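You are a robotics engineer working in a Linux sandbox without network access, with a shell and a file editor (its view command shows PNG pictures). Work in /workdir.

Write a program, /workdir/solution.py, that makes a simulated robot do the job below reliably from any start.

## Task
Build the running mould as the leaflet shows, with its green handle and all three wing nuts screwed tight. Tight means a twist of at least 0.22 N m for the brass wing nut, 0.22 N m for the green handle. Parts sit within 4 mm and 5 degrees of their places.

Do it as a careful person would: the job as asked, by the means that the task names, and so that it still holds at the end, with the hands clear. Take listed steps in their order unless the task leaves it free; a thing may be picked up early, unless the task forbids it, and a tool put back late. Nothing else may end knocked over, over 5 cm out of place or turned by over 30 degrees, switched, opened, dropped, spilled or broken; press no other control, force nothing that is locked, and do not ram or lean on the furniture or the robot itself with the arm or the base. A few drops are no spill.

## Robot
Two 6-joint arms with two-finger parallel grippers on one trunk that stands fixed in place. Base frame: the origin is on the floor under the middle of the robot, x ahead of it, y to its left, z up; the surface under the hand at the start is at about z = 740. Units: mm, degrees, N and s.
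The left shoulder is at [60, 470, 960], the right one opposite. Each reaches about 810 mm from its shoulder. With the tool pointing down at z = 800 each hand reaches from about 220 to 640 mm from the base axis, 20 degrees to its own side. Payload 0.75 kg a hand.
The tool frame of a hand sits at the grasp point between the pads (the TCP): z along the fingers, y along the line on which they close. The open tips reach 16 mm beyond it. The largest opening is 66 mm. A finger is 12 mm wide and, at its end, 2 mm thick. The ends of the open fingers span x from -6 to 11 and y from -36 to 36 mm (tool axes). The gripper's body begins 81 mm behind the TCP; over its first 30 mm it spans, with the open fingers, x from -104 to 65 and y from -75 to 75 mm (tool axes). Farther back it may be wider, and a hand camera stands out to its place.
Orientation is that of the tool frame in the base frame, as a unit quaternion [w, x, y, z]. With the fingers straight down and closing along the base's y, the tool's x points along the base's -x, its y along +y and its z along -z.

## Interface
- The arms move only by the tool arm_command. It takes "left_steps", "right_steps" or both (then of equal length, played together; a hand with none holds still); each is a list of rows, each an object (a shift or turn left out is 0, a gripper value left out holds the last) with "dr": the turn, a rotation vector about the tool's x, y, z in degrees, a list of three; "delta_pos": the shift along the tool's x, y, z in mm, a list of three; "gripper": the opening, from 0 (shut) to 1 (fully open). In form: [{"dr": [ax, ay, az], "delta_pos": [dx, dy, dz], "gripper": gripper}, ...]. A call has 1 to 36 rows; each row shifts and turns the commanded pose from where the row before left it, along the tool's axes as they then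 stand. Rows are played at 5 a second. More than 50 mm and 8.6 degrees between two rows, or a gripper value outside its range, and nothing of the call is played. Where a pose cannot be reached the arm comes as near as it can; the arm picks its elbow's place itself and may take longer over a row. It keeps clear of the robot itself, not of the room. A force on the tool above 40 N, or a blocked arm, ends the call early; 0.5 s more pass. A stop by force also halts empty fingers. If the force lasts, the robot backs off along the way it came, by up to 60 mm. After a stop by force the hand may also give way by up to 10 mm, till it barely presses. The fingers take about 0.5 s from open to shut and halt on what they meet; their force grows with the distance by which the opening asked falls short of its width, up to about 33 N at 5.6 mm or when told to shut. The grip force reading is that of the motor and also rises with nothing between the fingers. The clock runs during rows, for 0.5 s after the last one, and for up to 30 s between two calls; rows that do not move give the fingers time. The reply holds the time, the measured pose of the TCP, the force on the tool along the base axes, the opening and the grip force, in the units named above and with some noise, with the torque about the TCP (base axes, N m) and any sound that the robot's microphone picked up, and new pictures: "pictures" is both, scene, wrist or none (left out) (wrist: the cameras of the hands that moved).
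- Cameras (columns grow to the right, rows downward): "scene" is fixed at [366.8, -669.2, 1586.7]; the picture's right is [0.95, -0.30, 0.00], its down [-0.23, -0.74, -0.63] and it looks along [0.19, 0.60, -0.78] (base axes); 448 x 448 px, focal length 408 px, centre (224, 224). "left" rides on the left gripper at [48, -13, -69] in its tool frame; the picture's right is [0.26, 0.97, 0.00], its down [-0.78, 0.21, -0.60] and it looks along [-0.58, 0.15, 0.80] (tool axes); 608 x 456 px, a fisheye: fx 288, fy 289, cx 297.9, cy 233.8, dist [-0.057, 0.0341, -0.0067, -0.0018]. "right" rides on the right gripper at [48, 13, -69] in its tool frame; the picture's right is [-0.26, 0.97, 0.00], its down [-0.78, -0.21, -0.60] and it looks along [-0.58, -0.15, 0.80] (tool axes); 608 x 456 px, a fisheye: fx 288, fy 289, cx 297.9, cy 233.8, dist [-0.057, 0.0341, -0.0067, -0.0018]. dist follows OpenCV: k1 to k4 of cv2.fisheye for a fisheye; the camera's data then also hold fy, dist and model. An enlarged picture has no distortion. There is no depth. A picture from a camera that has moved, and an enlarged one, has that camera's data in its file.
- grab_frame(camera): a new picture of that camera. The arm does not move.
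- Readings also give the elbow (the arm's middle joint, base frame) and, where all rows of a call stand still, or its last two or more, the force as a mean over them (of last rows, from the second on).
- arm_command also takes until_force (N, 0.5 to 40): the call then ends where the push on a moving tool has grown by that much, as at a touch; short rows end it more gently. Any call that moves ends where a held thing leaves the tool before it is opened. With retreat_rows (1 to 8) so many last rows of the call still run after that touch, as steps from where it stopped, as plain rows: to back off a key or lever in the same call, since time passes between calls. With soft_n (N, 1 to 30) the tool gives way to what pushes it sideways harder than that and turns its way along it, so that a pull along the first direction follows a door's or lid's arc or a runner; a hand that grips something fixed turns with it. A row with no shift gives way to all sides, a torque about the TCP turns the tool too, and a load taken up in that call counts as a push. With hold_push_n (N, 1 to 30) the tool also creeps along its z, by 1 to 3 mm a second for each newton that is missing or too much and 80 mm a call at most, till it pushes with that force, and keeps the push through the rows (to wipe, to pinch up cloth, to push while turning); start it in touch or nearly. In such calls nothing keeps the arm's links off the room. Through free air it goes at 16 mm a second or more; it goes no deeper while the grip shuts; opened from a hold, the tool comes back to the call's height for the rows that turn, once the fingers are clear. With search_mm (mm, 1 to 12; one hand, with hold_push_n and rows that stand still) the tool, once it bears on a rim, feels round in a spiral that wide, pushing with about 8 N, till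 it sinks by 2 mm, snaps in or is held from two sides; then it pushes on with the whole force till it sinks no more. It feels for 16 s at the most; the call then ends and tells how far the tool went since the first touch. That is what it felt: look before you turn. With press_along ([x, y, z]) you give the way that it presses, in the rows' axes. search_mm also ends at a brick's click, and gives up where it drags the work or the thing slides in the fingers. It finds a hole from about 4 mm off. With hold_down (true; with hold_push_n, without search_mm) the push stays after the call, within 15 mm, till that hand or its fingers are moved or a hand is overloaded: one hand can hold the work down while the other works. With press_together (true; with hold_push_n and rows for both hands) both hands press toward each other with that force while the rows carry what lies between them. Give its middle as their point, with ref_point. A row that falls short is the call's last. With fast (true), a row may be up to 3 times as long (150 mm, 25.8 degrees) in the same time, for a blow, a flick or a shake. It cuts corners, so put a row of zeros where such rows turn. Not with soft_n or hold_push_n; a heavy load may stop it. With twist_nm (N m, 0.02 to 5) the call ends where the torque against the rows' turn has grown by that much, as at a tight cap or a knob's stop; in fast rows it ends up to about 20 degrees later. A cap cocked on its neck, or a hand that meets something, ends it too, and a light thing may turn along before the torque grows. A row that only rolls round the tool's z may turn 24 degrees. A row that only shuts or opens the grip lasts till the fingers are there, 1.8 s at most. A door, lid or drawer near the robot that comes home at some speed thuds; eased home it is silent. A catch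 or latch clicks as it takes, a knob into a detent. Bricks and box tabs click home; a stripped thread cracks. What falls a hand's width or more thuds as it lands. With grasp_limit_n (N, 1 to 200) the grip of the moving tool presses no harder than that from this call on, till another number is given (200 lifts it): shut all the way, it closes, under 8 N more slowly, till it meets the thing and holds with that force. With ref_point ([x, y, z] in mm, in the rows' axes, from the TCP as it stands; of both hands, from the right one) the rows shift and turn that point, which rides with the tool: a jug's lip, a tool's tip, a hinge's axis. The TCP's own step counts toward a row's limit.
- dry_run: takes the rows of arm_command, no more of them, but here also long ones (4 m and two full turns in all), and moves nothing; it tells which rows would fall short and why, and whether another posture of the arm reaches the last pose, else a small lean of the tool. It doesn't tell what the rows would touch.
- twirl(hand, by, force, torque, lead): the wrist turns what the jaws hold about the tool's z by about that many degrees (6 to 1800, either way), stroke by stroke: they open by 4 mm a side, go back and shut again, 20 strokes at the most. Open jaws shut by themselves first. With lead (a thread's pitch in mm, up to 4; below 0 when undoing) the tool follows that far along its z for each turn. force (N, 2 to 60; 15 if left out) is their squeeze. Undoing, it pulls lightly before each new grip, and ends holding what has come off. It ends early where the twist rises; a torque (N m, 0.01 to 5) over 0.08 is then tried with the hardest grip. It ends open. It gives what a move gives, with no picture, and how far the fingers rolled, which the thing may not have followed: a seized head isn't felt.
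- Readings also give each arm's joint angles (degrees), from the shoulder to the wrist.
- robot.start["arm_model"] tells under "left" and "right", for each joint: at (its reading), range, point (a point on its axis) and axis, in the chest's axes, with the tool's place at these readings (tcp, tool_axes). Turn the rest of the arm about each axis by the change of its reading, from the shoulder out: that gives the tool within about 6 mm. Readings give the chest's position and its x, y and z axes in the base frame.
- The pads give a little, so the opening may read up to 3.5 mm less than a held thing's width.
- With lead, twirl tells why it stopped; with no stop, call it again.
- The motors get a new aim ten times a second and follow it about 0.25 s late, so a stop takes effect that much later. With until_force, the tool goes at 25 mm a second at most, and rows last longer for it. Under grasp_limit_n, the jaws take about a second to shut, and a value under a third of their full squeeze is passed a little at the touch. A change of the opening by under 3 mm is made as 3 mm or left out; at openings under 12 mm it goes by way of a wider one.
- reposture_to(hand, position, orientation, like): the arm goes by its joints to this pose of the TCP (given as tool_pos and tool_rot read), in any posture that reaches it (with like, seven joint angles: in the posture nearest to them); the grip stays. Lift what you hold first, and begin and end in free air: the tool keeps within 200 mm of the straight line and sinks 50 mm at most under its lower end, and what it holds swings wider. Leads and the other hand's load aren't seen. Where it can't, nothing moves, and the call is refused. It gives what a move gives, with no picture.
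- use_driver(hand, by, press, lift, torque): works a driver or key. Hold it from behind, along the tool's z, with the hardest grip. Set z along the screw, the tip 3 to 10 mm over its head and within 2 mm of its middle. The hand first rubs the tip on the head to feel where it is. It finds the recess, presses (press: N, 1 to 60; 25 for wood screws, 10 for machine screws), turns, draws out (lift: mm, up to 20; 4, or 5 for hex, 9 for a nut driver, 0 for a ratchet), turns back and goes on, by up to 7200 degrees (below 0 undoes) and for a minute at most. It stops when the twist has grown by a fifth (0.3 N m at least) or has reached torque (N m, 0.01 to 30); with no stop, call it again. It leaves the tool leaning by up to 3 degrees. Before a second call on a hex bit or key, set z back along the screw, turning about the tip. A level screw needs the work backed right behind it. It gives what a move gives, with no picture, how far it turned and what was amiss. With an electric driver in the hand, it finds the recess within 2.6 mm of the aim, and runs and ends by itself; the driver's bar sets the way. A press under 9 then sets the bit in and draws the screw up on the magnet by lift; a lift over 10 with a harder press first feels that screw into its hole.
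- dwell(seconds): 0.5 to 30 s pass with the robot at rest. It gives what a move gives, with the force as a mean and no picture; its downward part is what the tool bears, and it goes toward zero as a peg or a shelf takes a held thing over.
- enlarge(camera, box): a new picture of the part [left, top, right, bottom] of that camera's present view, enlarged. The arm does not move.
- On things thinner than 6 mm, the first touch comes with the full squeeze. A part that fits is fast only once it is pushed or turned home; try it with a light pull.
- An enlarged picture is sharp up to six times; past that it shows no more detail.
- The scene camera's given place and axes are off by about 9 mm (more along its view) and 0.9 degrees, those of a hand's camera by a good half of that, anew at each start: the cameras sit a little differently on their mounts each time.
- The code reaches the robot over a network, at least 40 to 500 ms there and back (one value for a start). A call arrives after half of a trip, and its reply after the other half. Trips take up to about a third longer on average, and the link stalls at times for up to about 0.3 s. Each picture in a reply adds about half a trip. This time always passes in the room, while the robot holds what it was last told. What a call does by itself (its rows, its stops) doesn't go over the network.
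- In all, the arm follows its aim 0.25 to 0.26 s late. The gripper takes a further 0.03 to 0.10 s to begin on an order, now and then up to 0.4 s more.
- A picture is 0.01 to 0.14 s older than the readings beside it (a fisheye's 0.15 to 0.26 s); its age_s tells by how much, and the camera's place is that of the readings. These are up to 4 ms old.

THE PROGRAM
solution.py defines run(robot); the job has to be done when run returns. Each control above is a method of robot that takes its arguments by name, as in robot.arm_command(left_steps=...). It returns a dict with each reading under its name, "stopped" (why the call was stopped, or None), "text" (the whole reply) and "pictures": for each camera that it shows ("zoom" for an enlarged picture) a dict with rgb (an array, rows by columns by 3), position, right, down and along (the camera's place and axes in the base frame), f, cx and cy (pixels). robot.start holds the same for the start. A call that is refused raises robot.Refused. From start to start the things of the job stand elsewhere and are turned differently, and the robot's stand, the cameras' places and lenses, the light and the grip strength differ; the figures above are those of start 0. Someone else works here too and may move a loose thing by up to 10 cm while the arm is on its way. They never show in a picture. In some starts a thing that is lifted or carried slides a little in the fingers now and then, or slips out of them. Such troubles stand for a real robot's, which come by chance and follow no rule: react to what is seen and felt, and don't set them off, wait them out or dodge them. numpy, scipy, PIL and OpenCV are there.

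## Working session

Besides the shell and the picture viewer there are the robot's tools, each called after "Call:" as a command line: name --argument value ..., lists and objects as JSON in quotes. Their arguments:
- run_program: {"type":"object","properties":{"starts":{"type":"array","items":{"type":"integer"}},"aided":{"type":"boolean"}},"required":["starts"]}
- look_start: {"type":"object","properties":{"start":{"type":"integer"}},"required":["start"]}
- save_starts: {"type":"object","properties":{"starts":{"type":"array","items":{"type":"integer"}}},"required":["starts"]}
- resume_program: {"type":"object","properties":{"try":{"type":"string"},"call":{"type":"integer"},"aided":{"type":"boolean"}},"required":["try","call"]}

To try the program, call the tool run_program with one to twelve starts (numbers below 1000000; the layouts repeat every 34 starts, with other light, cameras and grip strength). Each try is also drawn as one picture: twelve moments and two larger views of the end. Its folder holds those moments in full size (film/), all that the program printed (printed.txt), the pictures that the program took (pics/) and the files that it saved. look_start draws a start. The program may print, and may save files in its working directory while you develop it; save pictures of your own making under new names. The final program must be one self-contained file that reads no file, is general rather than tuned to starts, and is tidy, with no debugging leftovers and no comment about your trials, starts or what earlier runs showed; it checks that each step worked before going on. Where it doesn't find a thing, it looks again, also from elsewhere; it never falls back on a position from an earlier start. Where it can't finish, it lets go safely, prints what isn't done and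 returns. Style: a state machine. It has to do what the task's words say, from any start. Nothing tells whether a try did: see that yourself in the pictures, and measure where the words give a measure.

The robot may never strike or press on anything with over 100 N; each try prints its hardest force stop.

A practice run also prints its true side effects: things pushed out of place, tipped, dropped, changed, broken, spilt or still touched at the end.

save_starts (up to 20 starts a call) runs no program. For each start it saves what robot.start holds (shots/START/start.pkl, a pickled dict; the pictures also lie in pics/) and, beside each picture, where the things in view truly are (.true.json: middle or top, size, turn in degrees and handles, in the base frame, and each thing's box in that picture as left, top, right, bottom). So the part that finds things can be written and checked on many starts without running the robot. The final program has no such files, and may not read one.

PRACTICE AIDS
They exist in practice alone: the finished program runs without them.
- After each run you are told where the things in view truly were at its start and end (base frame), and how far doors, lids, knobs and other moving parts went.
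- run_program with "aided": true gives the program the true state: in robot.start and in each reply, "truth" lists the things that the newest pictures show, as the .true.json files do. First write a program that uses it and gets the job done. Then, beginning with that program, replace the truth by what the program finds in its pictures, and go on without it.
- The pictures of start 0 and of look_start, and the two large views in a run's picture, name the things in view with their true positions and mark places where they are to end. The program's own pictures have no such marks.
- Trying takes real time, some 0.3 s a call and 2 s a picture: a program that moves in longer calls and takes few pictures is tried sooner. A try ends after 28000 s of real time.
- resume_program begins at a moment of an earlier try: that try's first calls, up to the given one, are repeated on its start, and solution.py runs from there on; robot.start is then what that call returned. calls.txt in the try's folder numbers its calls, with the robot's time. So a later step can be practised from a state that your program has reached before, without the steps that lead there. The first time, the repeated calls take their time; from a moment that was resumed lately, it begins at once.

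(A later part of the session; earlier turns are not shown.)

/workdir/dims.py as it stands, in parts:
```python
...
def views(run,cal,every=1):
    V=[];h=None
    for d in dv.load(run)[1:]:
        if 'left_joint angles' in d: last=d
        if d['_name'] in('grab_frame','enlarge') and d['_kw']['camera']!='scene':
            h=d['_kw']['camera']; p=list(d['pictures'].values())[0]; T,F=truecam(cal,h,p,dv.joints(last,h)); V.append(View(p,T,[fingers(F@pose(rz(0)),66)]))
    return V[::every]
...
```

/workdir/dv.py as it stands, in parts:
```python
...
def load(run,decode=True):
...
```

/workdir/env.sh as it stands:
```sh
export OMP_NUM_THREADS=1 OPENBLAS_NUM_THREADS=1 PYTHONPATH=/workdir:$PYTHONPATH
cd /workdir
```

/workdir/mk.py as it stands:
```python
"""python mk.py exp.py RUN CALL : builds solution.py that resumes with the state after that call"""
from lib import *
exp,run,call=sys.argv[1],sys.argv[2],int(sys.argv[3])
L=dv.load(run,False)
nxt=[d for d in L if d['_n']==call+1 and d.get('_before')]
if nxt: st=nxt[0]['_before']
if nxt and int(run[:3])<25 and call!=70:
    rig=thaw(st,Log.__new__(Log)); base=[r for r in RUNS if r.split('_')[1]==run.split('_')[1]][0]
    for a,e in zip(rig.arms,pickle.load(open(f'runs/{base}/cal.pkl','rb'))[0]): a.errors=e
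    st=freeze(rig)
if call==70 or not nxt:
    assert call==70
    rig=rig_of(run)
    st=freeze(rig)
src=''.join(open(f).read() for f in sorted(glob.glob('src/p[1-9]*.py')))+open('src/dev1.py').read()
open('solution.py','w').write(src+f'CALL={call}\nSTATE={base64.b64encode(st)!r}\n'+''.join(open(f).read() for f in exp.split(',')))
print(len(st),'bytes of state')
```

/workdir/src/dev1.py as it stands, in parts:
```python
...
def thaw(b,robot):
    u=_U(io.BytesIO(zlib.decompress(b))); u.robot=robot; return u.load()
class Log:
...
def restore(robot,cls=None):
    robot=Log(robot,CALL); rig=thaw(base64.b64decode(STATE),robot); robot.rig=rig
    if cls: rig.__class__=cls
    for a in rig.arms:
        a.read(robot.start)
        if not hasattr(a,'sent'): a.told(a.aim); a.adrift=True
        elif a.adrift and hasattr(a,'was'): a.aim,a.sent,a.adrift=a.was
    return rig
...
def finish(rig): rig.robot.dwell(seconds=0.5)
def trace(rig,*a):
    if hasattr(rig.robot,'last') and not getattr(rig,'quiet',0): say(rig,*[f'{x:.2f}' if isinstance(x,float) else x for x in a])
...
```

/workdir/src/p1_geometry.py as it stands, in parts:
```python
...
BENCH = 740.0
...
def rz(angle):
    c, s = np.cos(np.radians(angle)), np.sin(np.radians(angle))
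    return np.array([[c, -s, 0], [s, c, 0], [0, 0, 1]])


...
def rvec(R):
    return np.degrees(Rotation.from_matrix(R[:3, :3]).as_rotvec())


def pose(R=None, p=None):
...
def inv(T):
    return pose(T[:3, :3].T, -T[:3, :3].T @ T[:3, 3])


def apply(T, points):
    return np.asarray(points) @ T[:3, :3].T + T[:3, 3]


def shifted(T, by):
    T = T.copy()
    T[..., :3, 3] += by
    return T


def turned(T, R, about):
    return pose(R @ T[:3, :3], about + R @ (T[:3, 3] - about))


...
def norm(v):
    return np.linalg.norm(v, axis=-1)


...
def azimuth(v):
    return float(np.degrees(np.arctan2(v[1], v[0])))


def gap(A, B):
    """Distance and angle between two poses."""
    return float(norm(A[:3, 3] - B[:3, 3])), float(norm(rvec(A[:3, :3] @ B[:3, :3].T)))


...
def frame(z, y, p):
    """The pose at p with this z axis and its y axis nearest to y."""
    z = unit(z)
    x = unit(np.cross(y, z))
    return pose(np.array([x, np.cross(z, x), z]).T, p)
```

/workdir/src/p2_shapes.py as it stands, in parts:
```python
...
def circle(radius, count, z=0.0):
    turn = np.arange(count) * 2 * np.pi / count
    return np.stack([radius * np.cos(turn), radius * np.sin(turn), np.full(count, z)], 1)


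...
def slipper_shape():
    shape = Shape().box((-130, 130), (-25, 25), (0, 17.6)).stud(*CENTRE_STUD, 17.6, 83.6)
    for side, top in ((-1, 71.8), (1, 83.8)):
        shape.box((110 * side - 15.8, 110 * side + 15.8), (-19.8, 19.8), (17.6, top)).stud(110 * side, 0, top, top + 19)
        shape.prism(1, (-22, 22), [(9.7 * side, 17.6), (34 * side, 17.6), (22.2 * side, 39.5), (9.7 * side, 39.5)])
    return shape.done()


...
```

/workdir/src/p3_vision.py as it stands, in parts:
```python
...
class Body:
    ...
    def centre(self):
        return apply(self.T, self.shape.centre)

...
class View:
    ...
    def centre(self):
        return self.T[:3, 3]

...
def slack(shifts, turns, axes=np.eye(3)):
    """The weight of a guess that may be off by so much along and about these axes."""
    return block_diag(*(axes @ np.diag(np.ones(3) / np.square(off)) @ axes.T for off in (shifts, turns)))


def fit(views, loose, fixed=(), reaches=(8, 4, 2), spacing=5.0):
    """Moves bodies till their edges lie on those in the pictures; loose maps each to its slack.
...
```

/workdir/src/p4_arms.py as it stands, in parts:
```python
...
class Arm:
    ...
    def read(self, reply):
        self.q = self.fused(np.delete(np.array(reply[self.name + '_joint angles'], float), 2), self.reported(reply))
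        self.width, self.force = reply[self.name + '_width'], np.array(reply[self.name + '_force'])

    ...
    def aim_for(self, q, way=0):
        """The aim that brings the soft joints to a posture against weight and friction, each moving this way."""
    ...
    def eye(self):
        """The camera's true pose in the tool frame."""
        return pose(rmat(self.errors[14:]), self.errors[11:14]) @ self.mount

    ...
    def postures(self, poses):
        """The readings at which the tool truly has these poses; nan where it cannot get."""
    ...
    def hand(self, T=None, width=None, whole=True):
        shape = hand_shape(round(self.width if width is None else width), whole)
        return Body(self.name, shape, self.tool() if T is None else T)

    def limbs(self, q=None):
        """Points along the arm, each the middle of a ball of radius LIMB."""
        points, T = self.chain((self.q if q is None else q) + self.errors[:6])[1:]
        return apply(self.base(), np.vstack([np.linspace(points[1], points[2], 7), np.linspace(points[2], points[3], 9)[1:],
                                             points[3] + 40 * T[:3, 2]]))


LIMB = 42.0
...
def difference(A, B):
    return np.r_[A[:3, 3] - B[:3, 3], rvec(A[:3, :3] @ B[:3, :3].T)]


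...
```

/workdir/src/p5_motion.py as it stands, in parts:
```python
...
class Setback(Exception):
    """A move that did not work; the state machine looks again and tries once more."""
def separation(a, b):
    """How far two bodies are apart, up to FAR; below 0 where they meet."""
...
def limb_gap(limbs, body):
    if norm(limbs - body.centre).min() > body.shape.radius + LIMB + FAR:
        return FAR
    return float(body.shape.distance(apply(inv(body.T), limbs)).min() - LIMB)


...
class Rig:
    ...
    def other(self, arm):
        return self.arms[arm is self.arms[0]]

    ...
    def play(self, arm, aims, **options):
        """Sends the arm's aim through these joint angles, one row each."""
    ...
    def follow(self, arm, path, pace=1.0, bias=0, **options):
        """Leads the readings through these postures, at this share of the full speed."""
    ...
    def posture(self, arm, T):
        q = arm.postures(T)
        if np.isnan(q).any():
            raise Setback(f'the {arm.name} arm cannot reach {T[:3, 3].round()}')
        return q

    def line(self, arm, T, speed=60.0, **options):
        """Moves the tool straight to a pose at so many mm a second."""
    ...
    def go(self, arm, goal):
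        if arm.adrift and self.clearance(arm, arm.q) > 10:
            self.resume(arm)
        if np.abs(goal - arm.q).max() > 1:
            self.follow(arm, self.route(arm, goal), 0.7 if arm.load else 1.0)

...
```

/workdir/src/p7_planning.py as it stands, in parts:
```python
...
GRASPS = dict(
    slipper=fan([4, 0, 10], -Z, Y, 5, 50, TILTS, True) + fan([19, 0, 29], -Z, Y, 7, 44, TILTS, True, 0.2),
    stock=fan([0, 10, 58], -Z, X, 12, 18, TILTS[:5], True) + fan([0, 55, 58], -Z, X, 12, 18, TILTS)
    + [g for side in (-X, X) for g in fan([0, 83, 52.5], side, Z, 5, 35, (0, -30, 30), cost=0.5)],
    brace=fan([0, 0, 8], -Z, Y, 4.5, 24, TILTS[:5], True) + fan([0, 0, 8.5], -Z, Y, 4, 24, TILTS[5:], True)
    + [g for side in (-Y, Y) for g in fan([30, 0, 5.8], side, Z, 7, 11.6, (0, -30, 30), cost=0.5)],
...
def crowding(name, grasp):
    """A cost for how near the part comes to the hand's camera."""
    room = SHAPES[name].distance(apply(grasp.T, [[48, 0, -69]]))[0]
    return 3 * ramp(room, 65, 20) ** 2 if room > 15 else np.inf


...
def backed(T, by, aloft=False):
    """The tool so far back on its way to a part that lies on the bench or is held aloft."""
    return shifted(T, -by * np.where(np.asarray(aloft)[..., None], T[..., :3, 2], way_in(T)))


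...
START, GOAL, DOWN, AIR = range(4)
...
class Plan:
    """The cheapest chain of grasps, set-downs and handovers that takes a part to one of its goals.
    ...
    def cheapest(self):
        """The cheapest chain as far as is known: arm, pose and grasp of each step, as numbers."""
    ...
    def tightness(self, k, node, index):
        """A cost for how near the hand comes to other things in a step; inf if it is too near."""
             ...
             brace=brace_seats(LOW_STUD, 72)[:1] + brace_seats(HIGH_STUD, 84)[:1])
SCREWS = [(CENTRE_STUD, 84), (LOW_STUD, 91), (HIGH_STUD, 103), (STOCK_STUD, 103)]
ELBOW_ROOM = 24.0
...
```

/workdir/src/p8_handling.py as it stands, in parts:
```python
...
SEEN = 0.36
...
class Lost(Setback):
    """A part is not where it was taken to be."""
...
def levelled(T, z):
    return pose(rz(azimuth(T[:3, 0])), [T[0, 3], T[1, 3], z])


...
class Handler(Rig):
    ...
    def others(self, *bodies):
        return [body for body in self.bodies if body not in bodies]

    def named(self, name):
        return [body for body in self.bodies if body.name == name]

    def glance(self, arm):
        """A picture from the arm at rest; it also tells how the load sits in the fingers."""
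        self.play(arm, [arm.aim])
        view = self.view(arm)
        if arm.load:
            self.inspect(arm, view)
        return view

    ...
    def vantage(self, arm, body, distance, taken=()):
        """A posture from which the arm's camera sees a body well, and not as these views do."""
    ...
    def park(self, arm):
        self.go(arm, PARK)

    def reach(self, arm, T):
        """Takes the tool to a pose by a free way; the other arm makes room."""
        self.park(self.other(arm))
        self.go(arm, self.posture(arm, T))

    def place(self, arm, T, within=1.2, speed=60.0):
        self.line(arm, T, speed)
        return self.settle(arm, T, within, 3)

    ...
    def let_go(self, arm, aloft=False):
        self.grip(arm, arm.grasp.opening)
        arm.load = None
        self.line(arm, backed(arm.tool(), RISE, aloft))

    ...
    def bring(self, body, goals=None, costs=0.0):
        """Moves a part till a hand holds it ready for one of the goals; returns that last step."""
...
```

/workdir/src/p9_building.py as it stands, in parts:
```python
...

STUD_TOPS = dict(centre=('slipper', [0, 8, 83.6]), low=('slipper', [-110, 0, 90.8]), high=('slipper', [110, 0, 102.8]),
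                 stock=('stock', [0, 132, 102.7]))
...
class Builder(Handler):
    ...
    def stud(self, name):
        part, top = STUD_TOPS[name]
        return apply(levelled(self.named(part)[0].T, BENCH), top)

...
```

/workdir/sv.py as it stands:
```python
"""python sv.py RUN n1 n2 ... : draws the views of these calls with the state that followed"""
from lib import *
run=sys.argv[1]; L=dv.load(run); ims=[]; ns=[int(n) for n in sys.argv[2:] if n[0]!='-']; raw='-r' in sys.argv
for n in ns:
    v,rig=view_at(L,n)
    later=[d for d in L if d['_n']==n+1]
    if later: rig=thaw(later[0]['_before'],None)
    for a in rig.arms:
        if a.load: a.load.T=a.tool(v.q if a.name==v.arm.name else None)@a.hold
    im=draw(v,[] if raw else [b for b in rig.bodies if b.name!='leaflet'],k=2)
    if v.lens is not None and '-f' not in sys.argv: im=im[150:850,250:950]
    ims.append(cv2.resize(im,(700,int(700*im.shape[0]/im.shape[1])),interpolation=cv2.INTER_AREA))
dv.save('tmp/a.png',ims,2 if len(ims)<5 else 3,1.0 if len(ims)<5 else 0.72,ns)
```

```bash
. /workdir/env.sh; ls runs | tail -3; head -32 runs/026_start0/printed.txt | cut -c1-170; sed -n '/def feed/,/def upright/p' src/p9_building.py | head -5
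```

```text
024_start0
025_start0
026_start0
[126] lG(406,-45|t37)
[130] inspect stock 0.79 [ 1.37  0.61  1.28 -0.06  2.08  0.03] 17.30
[130] track 0.75 [-0.2  -0.11 -0.08  0.01  0.04  0.  ]
[133] inspect stock 0.77 [ 0.03 -0.01 -0.04 -0.   -0.01  0.01] 17.30
[133] track 0.78 [-0.42 -0.11 -0.01  0.11  0.03 -0.02]
[136] feed [ 0.3 -0.8 62.7] [ 0.3 -0.8 62.6] F [-3.8  5.7 -0.7] tip 107.5
[139] feed [-0.4 -0.2 58.7] F [ 1.4 -0.5  1.7] tip 107.5
[142] feed [ 0.4  1.  54.9] F [-2.3  5.1 -0.7] tip 107.5
[145] feed [-0.4 -0.2 48.2] [-0.4 -0.2 48.1] F [-0.1  0.4  1.1] tip 107.5
[148] feed [ 0.2 -0.4 41.9] [ 0.4 -0.4 41.8] F [0.8 1.  1.2] tip 107.5
[151] feed [ 0.  -0.3 35.5] [ 0.2 -0.3 35.4] F [-1.5  2.9  0.9] tip 107.5
[154] feed [-0.5 -0.4 28.4] [-0.5 -0.4 28.4] F [ 2.4 -1.5  1.5] tip 107.6
[157] feed [-0.4 -0.2 23.8] [-0.4 -0.2 23.7] F [-3.   7.6  0. ] tip 107.6
[160] feed [ 0.7  0.9 21.2] [ 0.7  0.9 21.3] F [-2.3  4.   0.5] tip 107.6
[163] feed [-0.4 -0.3 17.6] [-0.3 -0.3 17.7] F [ 0.3 -1.3  0.7] tip 107.6
[166] feed [-0.4  0.1 13.8] [-0.5  0.1 13.7] F [-2.7  7.   0.5] tip 107.5
[169] feed [-0.5 -0.   8.9] [-0.6 -0.   8.8] F [ 2.3 -1.   1.1] tip 107.5
[172] feed [-0.4  0.1  3.8] [-0.4  0.1  3.6] F [ 0.8 -2.   0.8] tip 107.4
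[175] feed [-0.4  0.9  0.5] [-0.4  0.9  0.7] F [ 0.  -1.6  5.7] tip 107.4
[178] feed [-0.4  1.7  0.6] [-0.4  1.7  0.8] F [-4.4  7.2  4.7] tip 107.4
[181] feed [-0.4  1.7  0.5] [-0.4  1.7  0.7] F [-4.2  7.9  4.4] tip 107.4
[185] track 0.73 [ 0.41  0.11  0.14  0.04  0.01 -0.06] stock [-0.19  0.75 -0.04]
[185] lS(389,314|t30) lG(404,-47|t30)
[190] confirm template 0.94 [ 0.14  2.94 -0.16  2.22  0.1  -0.04]
[193] confirm template 0.90 [-0.11  0.1  -0.04  0.16 -0.15 -0.  ]
[201] inspect template 0.88 [ 0.97 -0.74 -0.02  0.07  0.05  0.51] 22.60
[201] lG(404,-47|t30)
[204] inspect template 0.91 [-1.43  0.32 -4.15  0.31 -3.11 -0.2 ] 22.60
[204] track 0.90 [ 0.77  0.82 -0.    0.   -0.    0.25] stock [0.24 0.   0.18]
[207] feed [-0.7 -1.  75.3] [-0.8 -1.  76.4] F [  7.7 -12.2  -2.4] tip 109.2
[210] feed [-1.  -1.5 62.6] [-0.8 -1.5 63.2] F [ 1.5 -1.5  0.4] tip 109.4
[213] feed [-0.4 -1.7 48.1] [-0.3 -1.7 49.6] F [0.4 0.2 1. ] tip 109.9
    def feed(self, arm, goal, points, floor, step=2.5):
        """Lowers the load towards a pose in short steps, till these points of it are down to floor above it.

        It ends early where the load stands on something. Returns the height that is left.
        """
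```

```bash
. /workdir/env.sh; timeout 200 python sv.py 026_start0 204 219 228 250 -f
```

```text
(no output)
```

View /workdir/tmp/a.png

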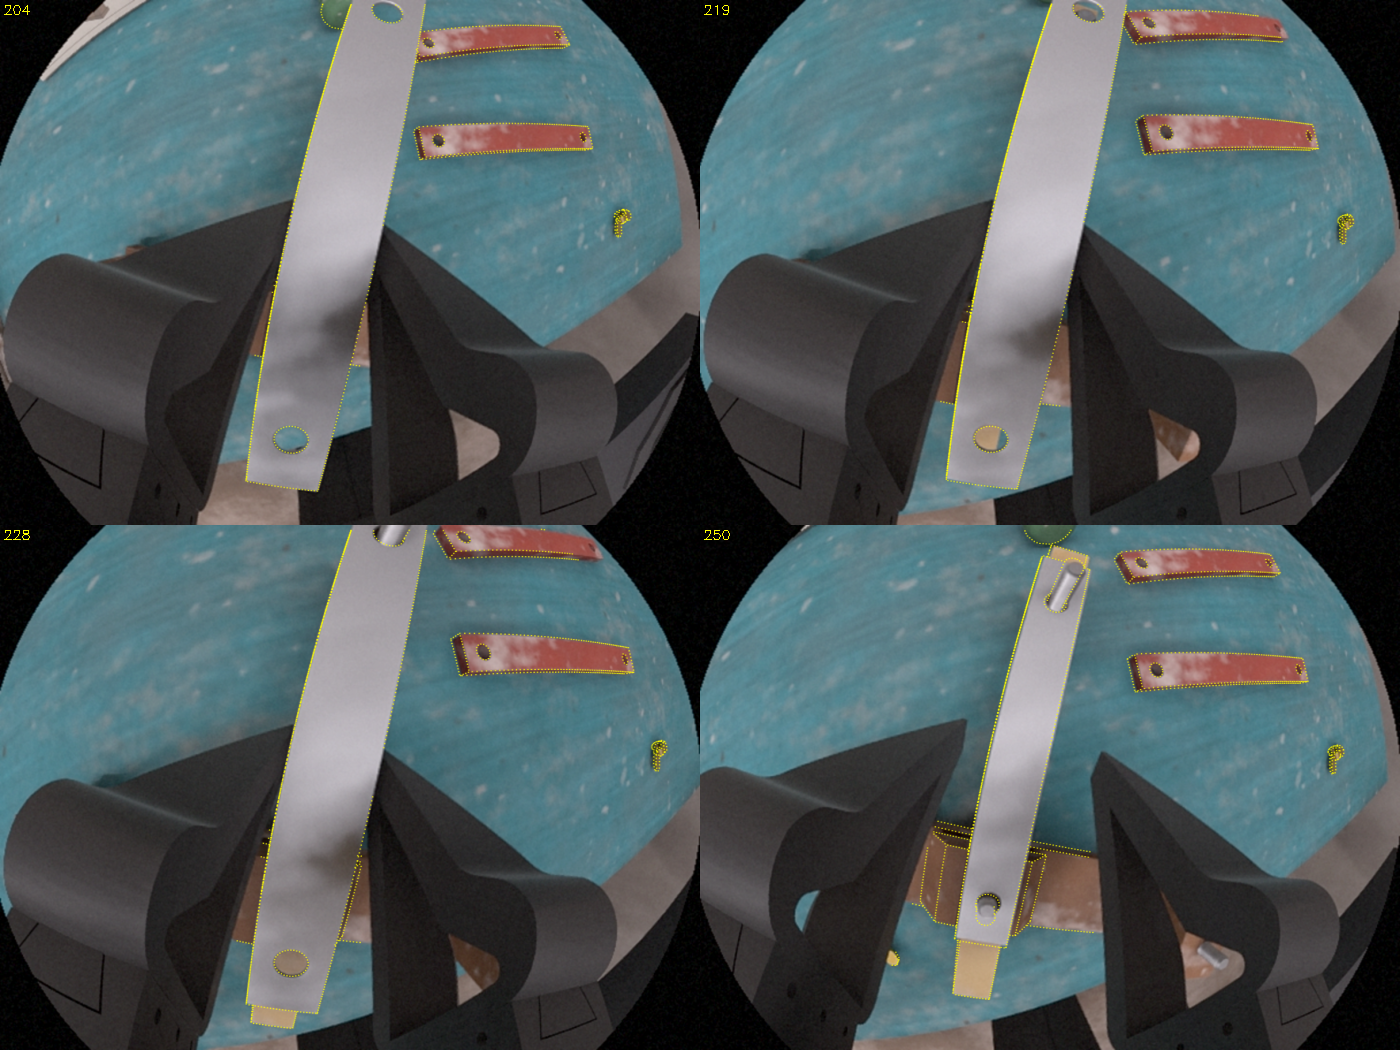

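```bash
. /workdir/env.sh; cat > tmp/c1.py <<'E'
from lib import *
L=dv.load('026_start0',False)
for d,e in zip(L,L[1:]):
    if d['_name']=='arm_command' and (138<d['_n']<165 or 200<d['_n']<238):
        r=thaw(e['_before'],None); a=r.arms[0]
        print(d['_n'],len(d['_kw']['left_steps']),'t',d['t'],'z',d['left_tool_pos'][2],'aim z',a.sent[2,3].round(1),'aim-q',a.aim-a.q,'sag',a.aim_for(a.q)-a.q)
E
python tmp/c1.py
```

```text
140 2 t 245.7 z 853.6 aim z 868.9 aim-q [-0.06 -0.88 -0.85 -0.25  0.07 -0.04] sag [ 0.   -1.45 -0.63 -0.09 -0.13  0.  ]
141 1 t 246.7 z 853.5 aim z 868.9 aim-q [-0.05 -0.92 -0.77 -0.27 -0.09 -0.06] sag [ 0.   -1.45 -0.63 -0.09 -0.13  0.  ]
143 5 t 248.9 z 847.1 aim z 857.0 aim-q [ 0.28 -0.76 -0.19 -0.28 -0.24  0.04] sag [ 0.   -1.45 -0.63 -0.09 -0.12  0.  ]
144 1 t 249.9 z 846.8 aim z 857.0 aim-q [ 0.27 -0.75 -0.25 -0.28 -0.2   0.03] sag [ 0.   -1.45 -0.63 -0.09 -0.12  0.  ]
146 5 t 252.1 z 840.8 aim z 850.4 aim-q [ 0.3  -0.59 -0.49 -0.35  0.14  0.64] sag [ 0.   -1.45 -0.62 -0.09 -0.12  0.  ]
147 1 t 253.1 z 840.6 aim z 850.4 aim-q [ 0.31 -0.6  -0.5  -0.4   0.16  0.64] sag [ 0.   -1.45 -0.62 -0.09 -0.12  0.  ]
149 5 t 255.3 z 834.3 aim z 846.4 aim-q [ 0.24 -0.71 -0.52 -0.75 -0.29  1.05] sag [ 0.   -1.46 -0.62 -0.09 -0.12  0.  ]
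150 1 t 256.3 z 834.2 aim z 846.4 aim-q [ 0.24 -0.72 -0.52 -0.79 -0.31  1.05] sag [ 0.   -1.46 -0.62 -0.09 -0.12  0.  ]
152 5 t 258.5 z 827.6 aim z 837.7 aim-q [ 0.32 -0.74 -0.28 -0.28 -0.12  0.49] sag [ 0.   -1.46 -0.61 -0.09 -0.12  0.  ]
153 1 t 259.5 z 827.2 aim z 837.7 aim-q [ 0.3  -0.77 -0.33 -0.1  -0.02  0.01] sag [ 0.   -1.46 -0.61 -0.09 -0.12  0.  ]
155 2 t 261.1 z 822.4 aim z 838.3 aim-q [ 0.1  -0.72 -1.24 -0.08 -0.02 -0.01] sag [ 0.   -1.46 -0.61 -0.09 -0.12  0.  ]
156 1 t 262.1 z 822.5 aim z 838.3 aim-q [ 0.09 -0.74 -1.17 -0.1  -0.05 -0.04] sag [ 0.   -1.46 -0.61 -0.09 -0.12  0.  ]
158 2 t 263.7 z 820.4 aim z 833.5 aim-q [ 0.18 -0.61 -0.96 -0.14 -0.08 -0.07] sag [ 0.   -1.46 -0.61 -0.09 -0.12  0.  ]
159 1 t 264.7 z 820.1 aim z 833.5 aim-q [ 0.17 -0.66 -0.98 -0.05  0.   -0.07] sag [ 0.   -1.46 -0.61 -0.09 -0.12  0.  ]
161 2 t 266.5 z 816.6 aim z 826.0 aim-q [-0.04 -0.63 -0.44 -0.    0.13 -0.41] sag [ 0.   -1.46 -0.61 -0.09 -0.12  0.  ]
162 1 t 267.5 z 816.4 aim z 826.0 aim-q [-0.06 -0.65 -0.45  0.11  0.16 -0.41] sag [ 0.   -1.46 -0.61 -0.09 -0.12  0.  ]
164 2 t 269.1 z 812.6 aim z 827.4 aim-q [-0.02 -0.69 -1.14 -0.11  0.01  0.24] sag [ 0.   -1.46 -0.6  -0.09 -0.12  0.  ]
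202 26 t 327.3 z 896.4 aim z 915.0 aim-q [ 0.28 -0.42 -2.1  -0.2   0.39  0.02] sag [ 0.   -1.57 -0.66 -0.05 -0.11  0.  ]
203 1 t 328.3 z 896.5 aim z 915.0 aim-q [ 0.26 -0.42 -2.1  -0.17  0.39 -0.06] sag [ 0.   -1.57 -0.66 -0.05 -0.11  0.  ]
205 8 t 331.5 z 884.9 aim z 919.3 aim-q [ 0.35 -2.89  0.1  -0.54 -0.73  0.68] sag [ 0.   -1.56 -0.66 -0.06 -0.12  0.  ]
206 1 t 332.5 z 885.1 aim z 919.3 aim-q [ 0.34 -2.85  0.07 -0.55 -0.73  0.68] sag [ 0.   -1.56 -0.66 -0.06 -0.12  0.  ]
208 6 t 334.9 z 872.4 aim z 885.4 aim-q [ 0.05 -0.63 -0.84 -0.02  0.02  0.03] sag [ 0.   -1.56 -0.66 -0.06 -0.12  0.  ]
209 1 t 335.9 z 872.0 aim z 885.4 aim-q [ 0.05 -0.65 -0.86 -0.02  0.02  0.03] sag [ 0.   -1.56 -0.66 -0.06 -0.12  0.  ]
211 6 t 338.3 z 858.4 aim z 872.2 aim-q [-0.33 -1.1   0.04 -0.21 -0.78  0.34] sag [ 0.   -1.56 -0.65 -0.06 -0.12  0.  ]
212 1 t 339.2 z 858.1 aim z 872.2 aim-q [-0.32 -1.11  0.02 -0.18 -0.8   0.35] sag [ 0.   -1.56 -0.65 -0.06 -0.12  0.  ]
214 5 t 341.5 z 842.0 aim z 859.6 aim-q [-0.3  -1.12 -0.8   0.09  0.37  0.04] sag [ 0.   -1.56 -0.65 -0.05 -0.12  0.  ]
215 1 t 342.4 z 842.0 aim z 859.6 aim-q [-0.31 -1.12 -0.8   0.15  0.38  0.02] sag [ 0.   -1.56 -0.65 -0.05 -0.12  0.  ]
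217 5 t 344.9 z 844.8 aim z 878.6 aim-q [-0.33 -2.73 -0.23 -0.19 -0.28 -0.47] sag [ 0.   -1.55 -0.65 -0.05 -0.12  0.  ]
218 1 t 345.9 z 844.8 aim z 878.6 aim-q [-0.33 -2.71 -0.2  -0.2  -0.5  -0.43] sag [ 0.   -1.55 -0.65 -0.05 -0.12  0.  ]
220 2 t 348.1 z 840.3 aim z 858.1 aim-q [-0.29 -0.71 -1.45 -0.13  0.11 -0.3 ] sag [ 0.   -1.56 -0.65 -0.05 -0.12  0.  ]
221 1 t 349.0 z 840.3 aim z 858.1 aim-q [-0.29 -0.71 -1.41 -0.19  0.06 -0.28] sag [ 0.   -1.56 -0.65 -0.05 -0.12  0.  ]
223 2 t 350.7 z 837.2 aim z 851.0 aim-q [ 0.23 -0.72 -0.74 -0.15 -0.22  0.17] sag [ 0.   -1.56 -0.65 -0.05 -0.12  0.  ]
224 1 t 351.6 z 836.2 aim z 851.0 aim-q [ 0.22 -0.8  -0.74 -0.18 -0.22  0.17] sag [ 0.   -1.56 -0.65 -0.05 -0.12  0.  ]
226 2 t 353.3 z 830.1 aim z 843.4 aim-q [ 0.1  -1.06 -0.03 -0.05 -0.5  -0.47] sag [ 0.   -1.56 -0.64 -0.05 -0.12  0.  ]
227 1 t 354.3 z 829.8 aim z 843.4 aim-q [ 0.09 -1.07 -0.09 -0.05 -0.42 -0.48] sag [ 0.   -1.56 -0.64 -0.05 -0.12  0.  ]
229 2 t 355.9 z 825.8 aim z 836.8 aim-q [ 0.12 -0.8  -0.15 -0.08 -0.38  0.07] sag [ 0.   -1.56 -0.64 -0.05 -0.12  0.  ]
230 1 t 356.9 z 825.5 aim z 836.8 aim-q [ 0.12 -0.83 -0.17 -0.08 -0.32  0.06] sag [ 0.   -1.56 -0.64 -0.05 -0.12  0.  ]
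232 2 t 358.5 z 819.6 aim z 833.6 aim-q [ 0.05 -0.86 -0.58 -0.14 -0.13 -0.24] sag [ 0.   -1.56 -0.64 -0.05 -0.12  0.  ]
233 1 t 359.4 z 819.1 aim z 833.6 aim-q [ 0.05 -0.89 -0.59 -0.16 -0.16 -0.28] sag [ 0.   -1.56 -0.64 -0.05 -0.12  0.  ]
235 2 t 361.1 z 812.5 aim z 831.0 aim-q [ 0.29 -1.06 -0.77 -0.53 -0.49  0.51] sag [ 0.   -1.56 -0.64 -0.05 -0.12  0.  ]
236 1 t 362.0 z 812.6 aim z 831.0 aim-q [ 0.27 -1.06 -0.77 -0.53 -0.38  0.55] sag [ 0.   -1.56 -0.64 -0.05 -0.12  0.  ]
```

```bash
. /workdir/env.sh; sed -i 's/stud(\*CENTRE_STUD, 17.6, 83.6)/stud(*CENTRE_STUD, 17.6, 78.9)/' src/p2_shapes.py; sed -i "s/\[0, 8, 83.6\]/[0, 8, 78.9]/" src/p9_building.py; sed -i 's/SCREWS = \[(CENTRE_STUD, 84)/SCREWS = [(CENTRE_STUD, 87)/' src/p7_planning.py; cat > tmp/c1.py <<'E'
from lib import *
L=dv.load('026_start0',False); rig=thaw(L[-1]['_before'],Log.__new__(Log))
h=rig.named('handle')[0]; print(h.T)
P=Plan(rig,h,[pose(rz(a),rig.stud('centre')) for a in range(0,360,30)])
for k in range(2):
  for kind in (START,GOAL,DOWN):
    print(k,kind,P.cost[k][P.kind==kind].min(0))
print([round(crowding('handle',g),1) for g in GRASPS['handle']])
for k,n,i in np.argwhere(np.isfinite(P.cost[:,P.kind==START])): print(k,n,i,P.tightness(k,n,i))
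print(P.cheapest())
print([P.tightness(*s) for s in P.cheapest()])
E
timeout 100 python tmp/c1.py
```

```text
[[   0.19    0.24   -0.95  642.41]
 [  -0.98    0.05   -0.18 -144.27]
 [   0.01    0.97    0.24  751.49]
 [   0.      0.      0.      1.  ]]
0 0 [inf inf inf inf inf inf inf inf inf inf inf inf inf inf inf inf inf inf inf inf inf inf inf inf inf inf]
0 1 [inf inf inf inf inf inf inf inf inf inf inf inf inf inf inf inf inf inf inf inf inf inf inf inf inf inf]
0 2 [0.02 0.02 0.13 0.13 0.13 0.13 0.21 0.21 0.21 0.23 0.27 0.27  inf 0.34 0.4  0.4   inf  inf 0.83 0.54  inf  inf 0.99  inf  inf  inf]
1 0 [ inf  inf  inf 0.75  inf  inf 0.37 0.34  inf  inf 0.55 0.28  inf  inf  inf  inf  inf  inf  inf  inf  inf  inf  inf  inf  inf  inf]
1 1 [0.03 0.03  inf  inf  inf  inf  inf  inf  inf  inf  inf  inf  inf  inf  inf  inf  inf  inf  inf  inf  inf  inf  inf  inf  inf  inf]
1 2 [0.02 0.02 0.13 0.13 0.13 0.13 0.21 0.21 0.21 0.23 0.27 0.27  inf 0.36 0.4  0.4   inf  inf 0.83 0.54  inf  inf 1.    inf  inf  inf]
[np.float32(0.0), np.float32(0.0), np.float32(0.0), np.float32(0.0), np.float32(0.0), np.float32(0.0), np.float32(0.0), np.float32(0.0), np.float32(0.0), np.float32(0.0), np.float32(0.0), np.float32(0.0), np.float32(0.0), np.float32(0.0), np.float32(0.0), np.float32(0.0), np.float32(0.0), np.float32(0.0), np.float32(0.3), np.float32(0.0), np.float32(0.0), np.float32(0.3), np.float32(0.3), np.float32(0.0), np.float32(0.0), np.float32(0.3)]
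1 0 3 inf
1 0 6 inf
1 0 7 inf
1 0 10 inf
1 0 11 inf
[(np.int64(1), np.int64(0), np.int64(7)), (np.int64(1), np.int64(1559), np.int64(7)), (np.int64(1), np.int64(1559), np.int64(1)), (np.int64(1), np.int64(1), np.int64(1))]
[inf, np.float64(0.0019233574987285666), np.float64(0.0), np.float64(0.0)]
```

```bash
. /workdir/env.sh; cat > tmp/c1.py <<'E'
from lib import *
import topv
L=dv.load('026_start0',False); rig=thaw(L[-1]['_before'],Log.__new__(Log))
h=rig.named('handle')[0]
P=Plan(rig,h,[pose(rz(a),rig.stud('centre')) for a in range(0,360,30)])
for k,n,i in np.argwhere(np.isfinite(P.cost[:,P.kind==START])):
  arm=rig.arms[k]; g=P.grasps[i]
  for back in (0,20,45):
    T=backed(P.poses[n]@g.T,back); q=arm.postures(T); hand=arm.hand(T,g.opening)
    print(i,back,T[:3,2],{b.name:(round(separation(hand,b)),round(limb_gap(arm.limbs(q),b))) for b in rig.others(h) if min(separation(hand,b),limb_gap(arm.limbs(q),b))<15},round(arm.limbs(q)[:,2].min()-LIMB-BENCH))
E
timeout 100 python tmp/c1.py; cat topv.py
```

```text
3 0 [ 0.79  0.15 -0.59] {'stock': (-15, 21), 'brace': (10, 40), 'template': (-15, 19)} 78
3 20 [ 0.79  0.15 -0.59] {'stock': (-14, 21), 'template': (-10, 26)} 98
3 45 [ 0.79  0.15 -0.59] {'stock': (-10, 21), 'template': (4, 51)} 123
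6 0 [ 0.6   0.12 -0.79] {'stock': (-12, 12), 'brace': (13, 40), 'template': (-8, 35)} 107
6 20 [ 0.6   0.12 -0.79] {'stock': (-11, 25), 'template': (-5, 55)} 127
6 45 [ 0.6   0.12 -0.79] {'stock': (1, 50), 'template': (11, 40)} 152
7 0 [ 0.6   0.12 -0.79] {'stock': (-7, 11), 'brace': (15, 40), 'template': (-5, 39)} 111
7 20 [ 0.6   0.12 -0.79] {'stock': (-4, 28), 'template': (0, 59)} 131
7 45 [ 0.6   0.12 -0.79] {'stock': (8, 53), 'template': (12, 40)} 156
10 0 [ 0.4   0.08 -0.91] {'stock': (-1, 26), 'template': (5, 57)} 129
10 20 [ 0.4   0.08 -0.91] {'stock': (7, 46), 'template': (9, 40)} 149
10 45 [ 0.4   0.08 -0.91] {'stock': (15, 40)} 174
11 0 [ 0.4   0.08 -0.91] {'stock': (-1, 29), 'template': (-3, 40)} 131
11 20 [ 0.4   0.08 -0.91] {'stock': (8, 49), 'template': (8, 40)} 151
11 45 [ 0.4   0.08 -0.91] {'stock': (15, 40)} 176
from lib import *
def top(rig,extra=[],k=0.5):
    im=np.zeros((int(800*k),int(1500*k),3),np.uint8)
    def px(p): return np.int32(np.stack([(750-p[:,1])*k,(900-p[:,0])*k],1))
    cv2.fillConvexPoly(im,cv2.convexHull(px(rig.bench.corners)),(20,60,70))
    for a in rig.arms: cv2.circle(im,tuple(px(a.shoulder[None])[0]),int(590*k),(70,70,70))
    C=dict(slipper=(150,90,40),stock=(220,190,120),template=(200,200,220),brace=(220,50,50),nut=(255,220,0),handle=(0,220,0),rest=(110,70,60),leaflet=(90,90,90))
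    for b in sorted(rig.bodies,key=lambda b:b.name!='rest'):
        for h in b.shape.hulls: cv2.fillConvexPoly(im,cv2.convexHull(px(apply(b.T,h))),C[b.name])
    for b in extra: cv2.polylines(im,[cv2.convexHull(px(apply(b.T,b.shape.corners)))],True,(255,0,255))
    return im
if __name__=='__main__':
  ims=[]
  for run in RUNS:
    rig=rig_of(run); S=[b for b in rig.bodies if b.name=='slipper'][0]; t=time.time(); P,c=sites(rig,S)
    print(run,f'{time.time()-t:.1f}s',c[[0,5,-1]],gap(P[0],S.T)); ims.append(top(rig,footprints(P[0]),0.35))
  dv.save('tmp/a.png',ims,3,1,RUNS)
```

```bash
. /workdir/env.sh
cat > src/p9_building.py <<'E'


# ---------------------------------------------------------------- building the mould

STUD_TOPS = dict(centre=('slipper', [0, 8, 78.9]), low=('slipper', [-110, 0, 90.8]), high=('slipper', [110, 0, 102.8]),
                 stock=('stock', [0, 132, 102.7]))
FEELERS = np.vstack([np.zeros((2, 3)), circle(0.9, 5)[[0, 2, 4, 1, 3]], circle(1.7, 5)[[1, 3, 0, 2, 4]]])
SWINGS = (0, 0, 1, -1, 0, 2, -2, 1, -1, 0, 3, -3)
THREAD, PITCH, ROLL = 7.1, 1.25, 160.0


def feelers(holes, pivot):
    """Small moves with which holes feel for their studs; they turn about the pivot once that sits on a stud."""
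    if pivot is None:
        return [shifted(turned(np.eye(4), rz(0.4 * swing), holes.mean(0)), off) for off, swing in zip(FEELERS, SWINGS)]
    return [turned(np.eye(4), rz(np.degrees(swing / norm(holes[0] - pivot))), pivot) for swing in SWINGS]


class Builder(Handler):
    """Puts the parts on the slipper's studs."""

    @property
    def slipper(self):
        return self.named('slipper')[0]

    def stud(self, name):
        part, top = STUD_TOPS[name]
        return apply(levelled(self.named(part)[0].T, BENCH), top)

    def brace_seat(self, post, flip):
        ends = self.stud(post), self.stud('stock')
        middle = (ends[0] + ends[1]) / 2
        return pose(rz(azimuth(ends[1] - ends[0]) + flip), [*middle[:2], ends[0][2] - 19])

    def mount(self, body, T):
        body.T = T
        body.mount(self.slipper)
        body.height = body.seat[2, 3]

    def track(self, views):
        """Fits the slipper and what is mounted on it to new pictures, if these show enough of it."""
        slipper, before = self.slipper, levelled(self.slipper.T, BENCH)
        riders = {body: levelled(body.seat, body.height) for body in self.bodies if body.base is slipper}
        loose = {slipper: slack([4, 4, 0.3], [0.2, 0.2, 3]), **{body: slack([0.7, 0.7, 0.3], [0.3, 0.3, 1]) for body in riders}}

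        def reset(T):
            slipper.T = T
            for body, seat in riders.items():
                body.seat = seat

        def attempt(T):
            reset(T)
            scores = np.array(list(fit(views, loose, self.others(*loose)).values()))
            return scores.prod(1).sum() / (scores[:, 1].sum() + 5), scores[:, 1].sum()

        score, count = attempt(before)
        if count < 40:
            trace(self, 'track: too little', count)
            return reset(before)
        if score < 0.5:
            starts = [shifted(turned(before, rz(yaw), views[0].centre), by) for yaw in (0, -3, 3) for by in [0, *circle(5, 6)]]
            score, count = attempt(max(starts, key=attempt))
        trace(self, 'track', score, int(count), difference(slipper.T, before)[[0, 1, 2, 5]], *[f'stock yaw {azimuth(b.seat[:3, 0]):.2f}' for b in riders if b.name == 'stock'])
        if score < SEEN:
            reset(before)
            raise Lost(slipper, 'is not where it was')

    def watch(self, arm, quiet=False):
        self.quiet = quiet
        view = self.glance(arm)
        self.track([view])
        self.quiet = False
        return view

    def oversee(self, arm):
        """Looks at the whole mould from a place where the load does not hide it."""
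        self.park(self.other(arm))
        cost, goal = self.vantage(arm, self.slipper, 280)
        if np.isfinite(cost):
            self.go(arm, goal)
            self.watch(arm)

    def height(self, body, T, points):
        """How far the highest of these points of a body lies above its place at T."""
        return (apply(body.T, points) - apply(T, points))[:, 2].max()

    def feed(self, arm, goal, points, floor, step=2.5):
        """Lowers the load in short steps till these points of it are down to floor above their goal.

        It ends early where the load stands on something. Returns the height that is left.
        """
        stalls, left = 0, self.height(arm.load, goal(), points)
        while left > floor and stalls < 2:
            down = 3.5 if stalls else np.clip((left - floor) / 1.5, 2.5, step)
            self.follow(arm, [self.posture(arm, shifted(goal(), (left - down) * Z) @ inv(arm.hold))], 0.1)
            self.watch(arm, True)
            before, left = left, self.height(arm.load, goal(), points)
            stalls = stalls + 1 if before - left < 1 else 0
            trace(self, 'feed', *(apply(inv(goal()) @ arm.load.T, points) - points).round(1), f'tip {rvec(arm.hold)[1]:.1f}')
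        return left

    def lower(self, arm, seat, gates, aside=0.0):
        """Lets the load down on its seat. Each gate is a height where some of its holes meet their studs."""
        body, first, met = arm.load, gates[0][0], np.zeros((0, 3))

        def above(height, off=0.0):
            return seat() @ pose(None, [off, 0, height]) @ inv(arm.hold)

        self.oversee(arm)
        self.reach(arm, above(90 if aside else first + 25, aside))
        self.watch(arm)
        if aside:
            self.feed(arm, lambda: seat() @ pose(None, aside * X), gates[0][1], first + 14, 10)
        self.place(arm, above(first + 8), speed=30)
        self.watch(arm)
        for height, holes in gates:
            moves, met = feelers(np.array(holes), met[0] if len(met) else None), np.vstack([met, holes])
            self.feed(arm, seat, met, height + 5, 5)
            for move in moves:
                if self.feed(arm, lambda: seat() @ move, met, height - 4) < height - 3:
                    break
                self.line(arm, above(height + 3), 20)
                self.watch(arm)
            else:
                raise Setback(f'the {body.name} does not go over its studs')
        if self.feed(arm, seat, met, -3, 4) > 2.5:
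            raise Setback(f'the {body.name} does not go home')
        self.let_go(arm)
        self.mount(body, seat())
        self.watch(arm)

    def upright(self, arm, point, roll):
        """A pose for the load upright at a point, with the wrist rolled about so far clockwise."""
        outward = (point - arm.shoulder) * [1, 1, 0]
        T = frame(-Z, np.cross(Z, outward), point) @ pose(rz(roll)) @ arm.hold
        return pose(levelled(T, 0)[:3, :3], point)

    def roll(self, arm, by, rate=100.0, **options):
        """Turns only the wrist, clockwise by so many degrees, at so many a second."""
        count = int(np.ceil(abs(by) / rate * 5))
        aims = [arm.aim + np.eye(6)[5] * arm.side * by * share for share in np.linspace(0, 1, count + 1)[1:]]
        return self.play(arm, aims + aims[-1:], **options)

    def start_thread(self, arm, stud):
        """Sets the load on a stud and turns it till its thread has taken."""
        body, foot = arm.load, np.zeros((1, 3))

        def at(height, roll, off=0):
            return self.upright(arm, self.stud(stud) + off + height * Z, roll)

        self.oversee(arm)
        self.reach(arm, at(25, -ROLL) @ inv(arm.hold))
        self.watch(arm)
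        for off in FEELERS[1:]:
            self.place(arm, at(5, -ROLL, off) @ inv(arm.hold), 1.0, 30)
            self.watch(arm)
            rest = self.feed(arm, lambda: at(0, -ROLL, off), foot, -4)
            self.follow(arm, [self.posture(arm, at(rest - 3.5, roll, off) @ inv(arm.hold)) for roll in np.linspace(-ROLL, ROLL, 17)[1:]])
            self.watch(arm)
            sunk = self.height(body, at(0, ROLL), foot)
            trace(self, 'thread', rest, sunk, arm.q[5], arm.width)
            if sunk < -1.7:
                return sunk
            self.line(arm, at(8, ROLL) @ inv(arm.hold), 20)
            self.roll(arm, -2 * ROLL)
        raise Setback(f'the thread of the {body.name} does not take')
E
cat > src/x3.py <<'E'
def xbrace(rig,b,post):
    flips=(0,180); s=rig.bring(b,[rig.brace_seat(post,f) for f in flips]); flip=min(flips,key=lambda f:gap(rig.brace_seat(post,f),s.T)[1])
    far=rz(flip)@X*89
    rig.lower(s.arm,lambda:rig.brace_seat(post,flip),[(30.7,[far]),(19,[-far])] if post=='low' else [(19,[far,-far])])
def run(robot):
    rig=restore(robot,Builder)
    for post in ('low','high')[sum(b.base is not None for b in rig.named('brace')):]:
        b=min([b for b in rig.named('brace') if not b.base],key=lambda b:(not any(a.load is b for a in rig.arms),b.centre[0])); xbrace(rig,b,post)
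    n=min(rig.named('nut'),key=lambda b:(not any(a.load is b for a in rig.arms),b.centre[0]))
    s=rig.bring(n,[pose(rz(a),rig.stud('low')) for a in range(0,360,30)])
    rig.start_thread(s.arm,'low')
    finish(rig)
E
python mk.py src/x3.py 026_start0 249 && python - <<'E'
print(open('/workdir/runs/026_start0/calls.txt').read()[-150:])
E
```

```text
4838 bytes of state
command
245 370.4 s arm_command
246 370.6 s grab_frame
247 373.2 s arm_command
248 375.8 s arm_command
249 376.8 s arm_command
250 377.0 s grab_frame
```

Call:
resume_program --try "026_start0" --call 249 --aided true

```text
start 0: the program crashed; ended at 467 s after 67 calls; force stops 0; side effects: none; picture: runs/027_start0/film.png
truly, at the start (base frame, mm): mould slipper middle [542.0, 8.0, 791.0], turned -57.0 degrees; mould stock middle [481.0, 213.0, 791.0], turned -78.0 degrees; zinc template middle [455.0, 308.0, 789.0], turned -93.0 degrees; red brace middle [476.0, -281.0, 746.0], turned 84.0 degrees; red brace middle [578.0, -306.0, 746.0], turned 95.0 degrees; green handle middle [621.0, -153.0, 757.0], turned 7.0 degrees; brass wing nut middle [362.0, 53.0, 748.0], turned -103.0 degrees; brass wing nut middle [365.0, -423.0, 748.0], turned -66.0 degrees; brass wing nut middle [673.0, -384.0, 748.0], turned -175.0 degrees; template rest middle [456.0, 308.0, 781.0], turned -93.0 degrees
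truly, at the end (base frame, mm): mould slipper middle [394.0, -45.0, 791.0], turned -121.0 degrees; mould stock middle [450.0, -78.0, 791.0], turned -120.0 degrees; zinc template middle [461.0, -84.0, 777.0], turned -120.0 degrees; red brace middle [483.0, -32.0, 818.0], turned -68.0 degrees; red brace middle [578.0, -306.0, 746.0], turned 95.0 degrees; green handle middle [621.0, -153.0, 757.0], turned 7.0 degrees; brass wing nut middle [362.0, 53.0, 748.0], turned -103.0 degrees; brass wing nut middle [365.0, -423.0, 748.0], turned -66.0 degrees; brass wing nut middle [673.0, -384.0, 748.0], turned -175.0 degrees; leaflet middle [816.0, -55.0, 873.0], turned -79.0 degrees; template rest middle [456.0, 307.0, 781.0], turned -94.0 degrees
 0.56 -0.91 -1.24  0.25 -0.1 ] 22.80
[265] track 0.82 281 [-1.2  -0.4   0.02 -0.02] stock yaw 0.57
[269] inspect brace 0.84 [ 0.62 -0.01  1.69 -0.3   0.32  0.32] 22.80
[269] track 0.80 316 [ 1.07  0.39 -0.07  0.08] stock yaw 0.26
[273] inspect brace 0.85 [ 0.1   0.01  0.03  0.03 -0.04  0.  ] 22.80
[273] track 0.78 317 [ 0.31  0.01 -0.14  0.07] stock yaw 0.29
[276] feed [-0.2 -1.8 39.1] tip 0.3
[279] feed [-1.2  1.7 30.8] tip 0.3
[282] feed [-0.7  1.2 30.4] tip 0.3
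[285] feed [ 0.3 -0.6 24.9] tip 0.3
[288] feed [-0.1 -0.3 22.7] [-0.1  0.6 22.6] tip 0.3
[291] feed [-0.8  0.2 18.5] [-0.8  0.5 18.2] tip 0.3
[294] feed [-0.2 -0.5 18.1] [-0.2 -0.3 17.9] tip 0.3
[297] feed [-0.4 -0.5 16.9] [-0.4  0.1 17. ] tip 0.4
[300] feed [-0.3 -0.7 16.7] [-0.3 -0.1 16.9] tip 0.4
[303] feed [-1.3  1.5  7.5] [-1.3  0.6  7.4] tip 0.5
[306] feed [ 0.2 -0.4  3.6] [ 0.2 -0.2  3.2] tip 0.4
[309] feed [ 0.4 -1.   0.1] [ 0.4 -0.7  1. ] tip 0.4
[312] feed [ 0.5 -1.   0.1] [ 0.5 -0.9  0.8] tip 0.2
[315] feed [-0.1 -1.1 -0. ] [-0.1 -0.9  0.9] tip 0.4
Traceback (most recent call last):
  File "solution.py", line 1891, in run
    b=min([b for b in rig.named('brace') if not b.base],key=lambda b:(not any(a.load is b for a in rig.arms),b.centre[0])); xbrace(rig,b,post)
                                                                                                                            ~~~~~~^^^^^^^^^^^^
  File "solution.py", line 1887, in xbrace
    rig.lower(s.arm,lambda:rig.brace_seat(post,flip),[(30.7,[far]),(19,[-far])] if post=='low' else [(19,[far,-far])])
    ~~~~~~~~~^^^^^^^^^^^^^^^^^^^^^^^^^^^^^^^^^^^^^^^^^^^^^^^^^^^^^^^^^^^^^^^^^^^^^^^^^^^^^^^^^^^^^^^^^^^^^^^^^^^^^^^^^
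  File "solution.py", line 1796, in lower
    self.let_go(arm)
    ~~~~~~~~~~~^^^^^
  File "solution.py", line 1623, in let_go
    self.line(arm, backed(arm.tool(), RISE, aloft))
    ~~~~~~~~~^^^^^^^^^^^^^^^^^^^^^^^^^^^^^^^^^^^^^^
  File "solution.py", line 882, in line
    path = [self.posture(arm, blend(start, T, share)) for share in np.linspace(0, 1, count + 1)[1:]]
            ~~~~~~~~~~~~^^^^^^^^^^^^^^^^^^^^^^^^^^^^^
  File "solution.py", line 875, in posture
    raise Setback(f'the {arm.name} arm cannot reach {T[:3, 3].round()}')
<run_path>.Setback: the right arm cannot reach [491. -35. 876.]
```

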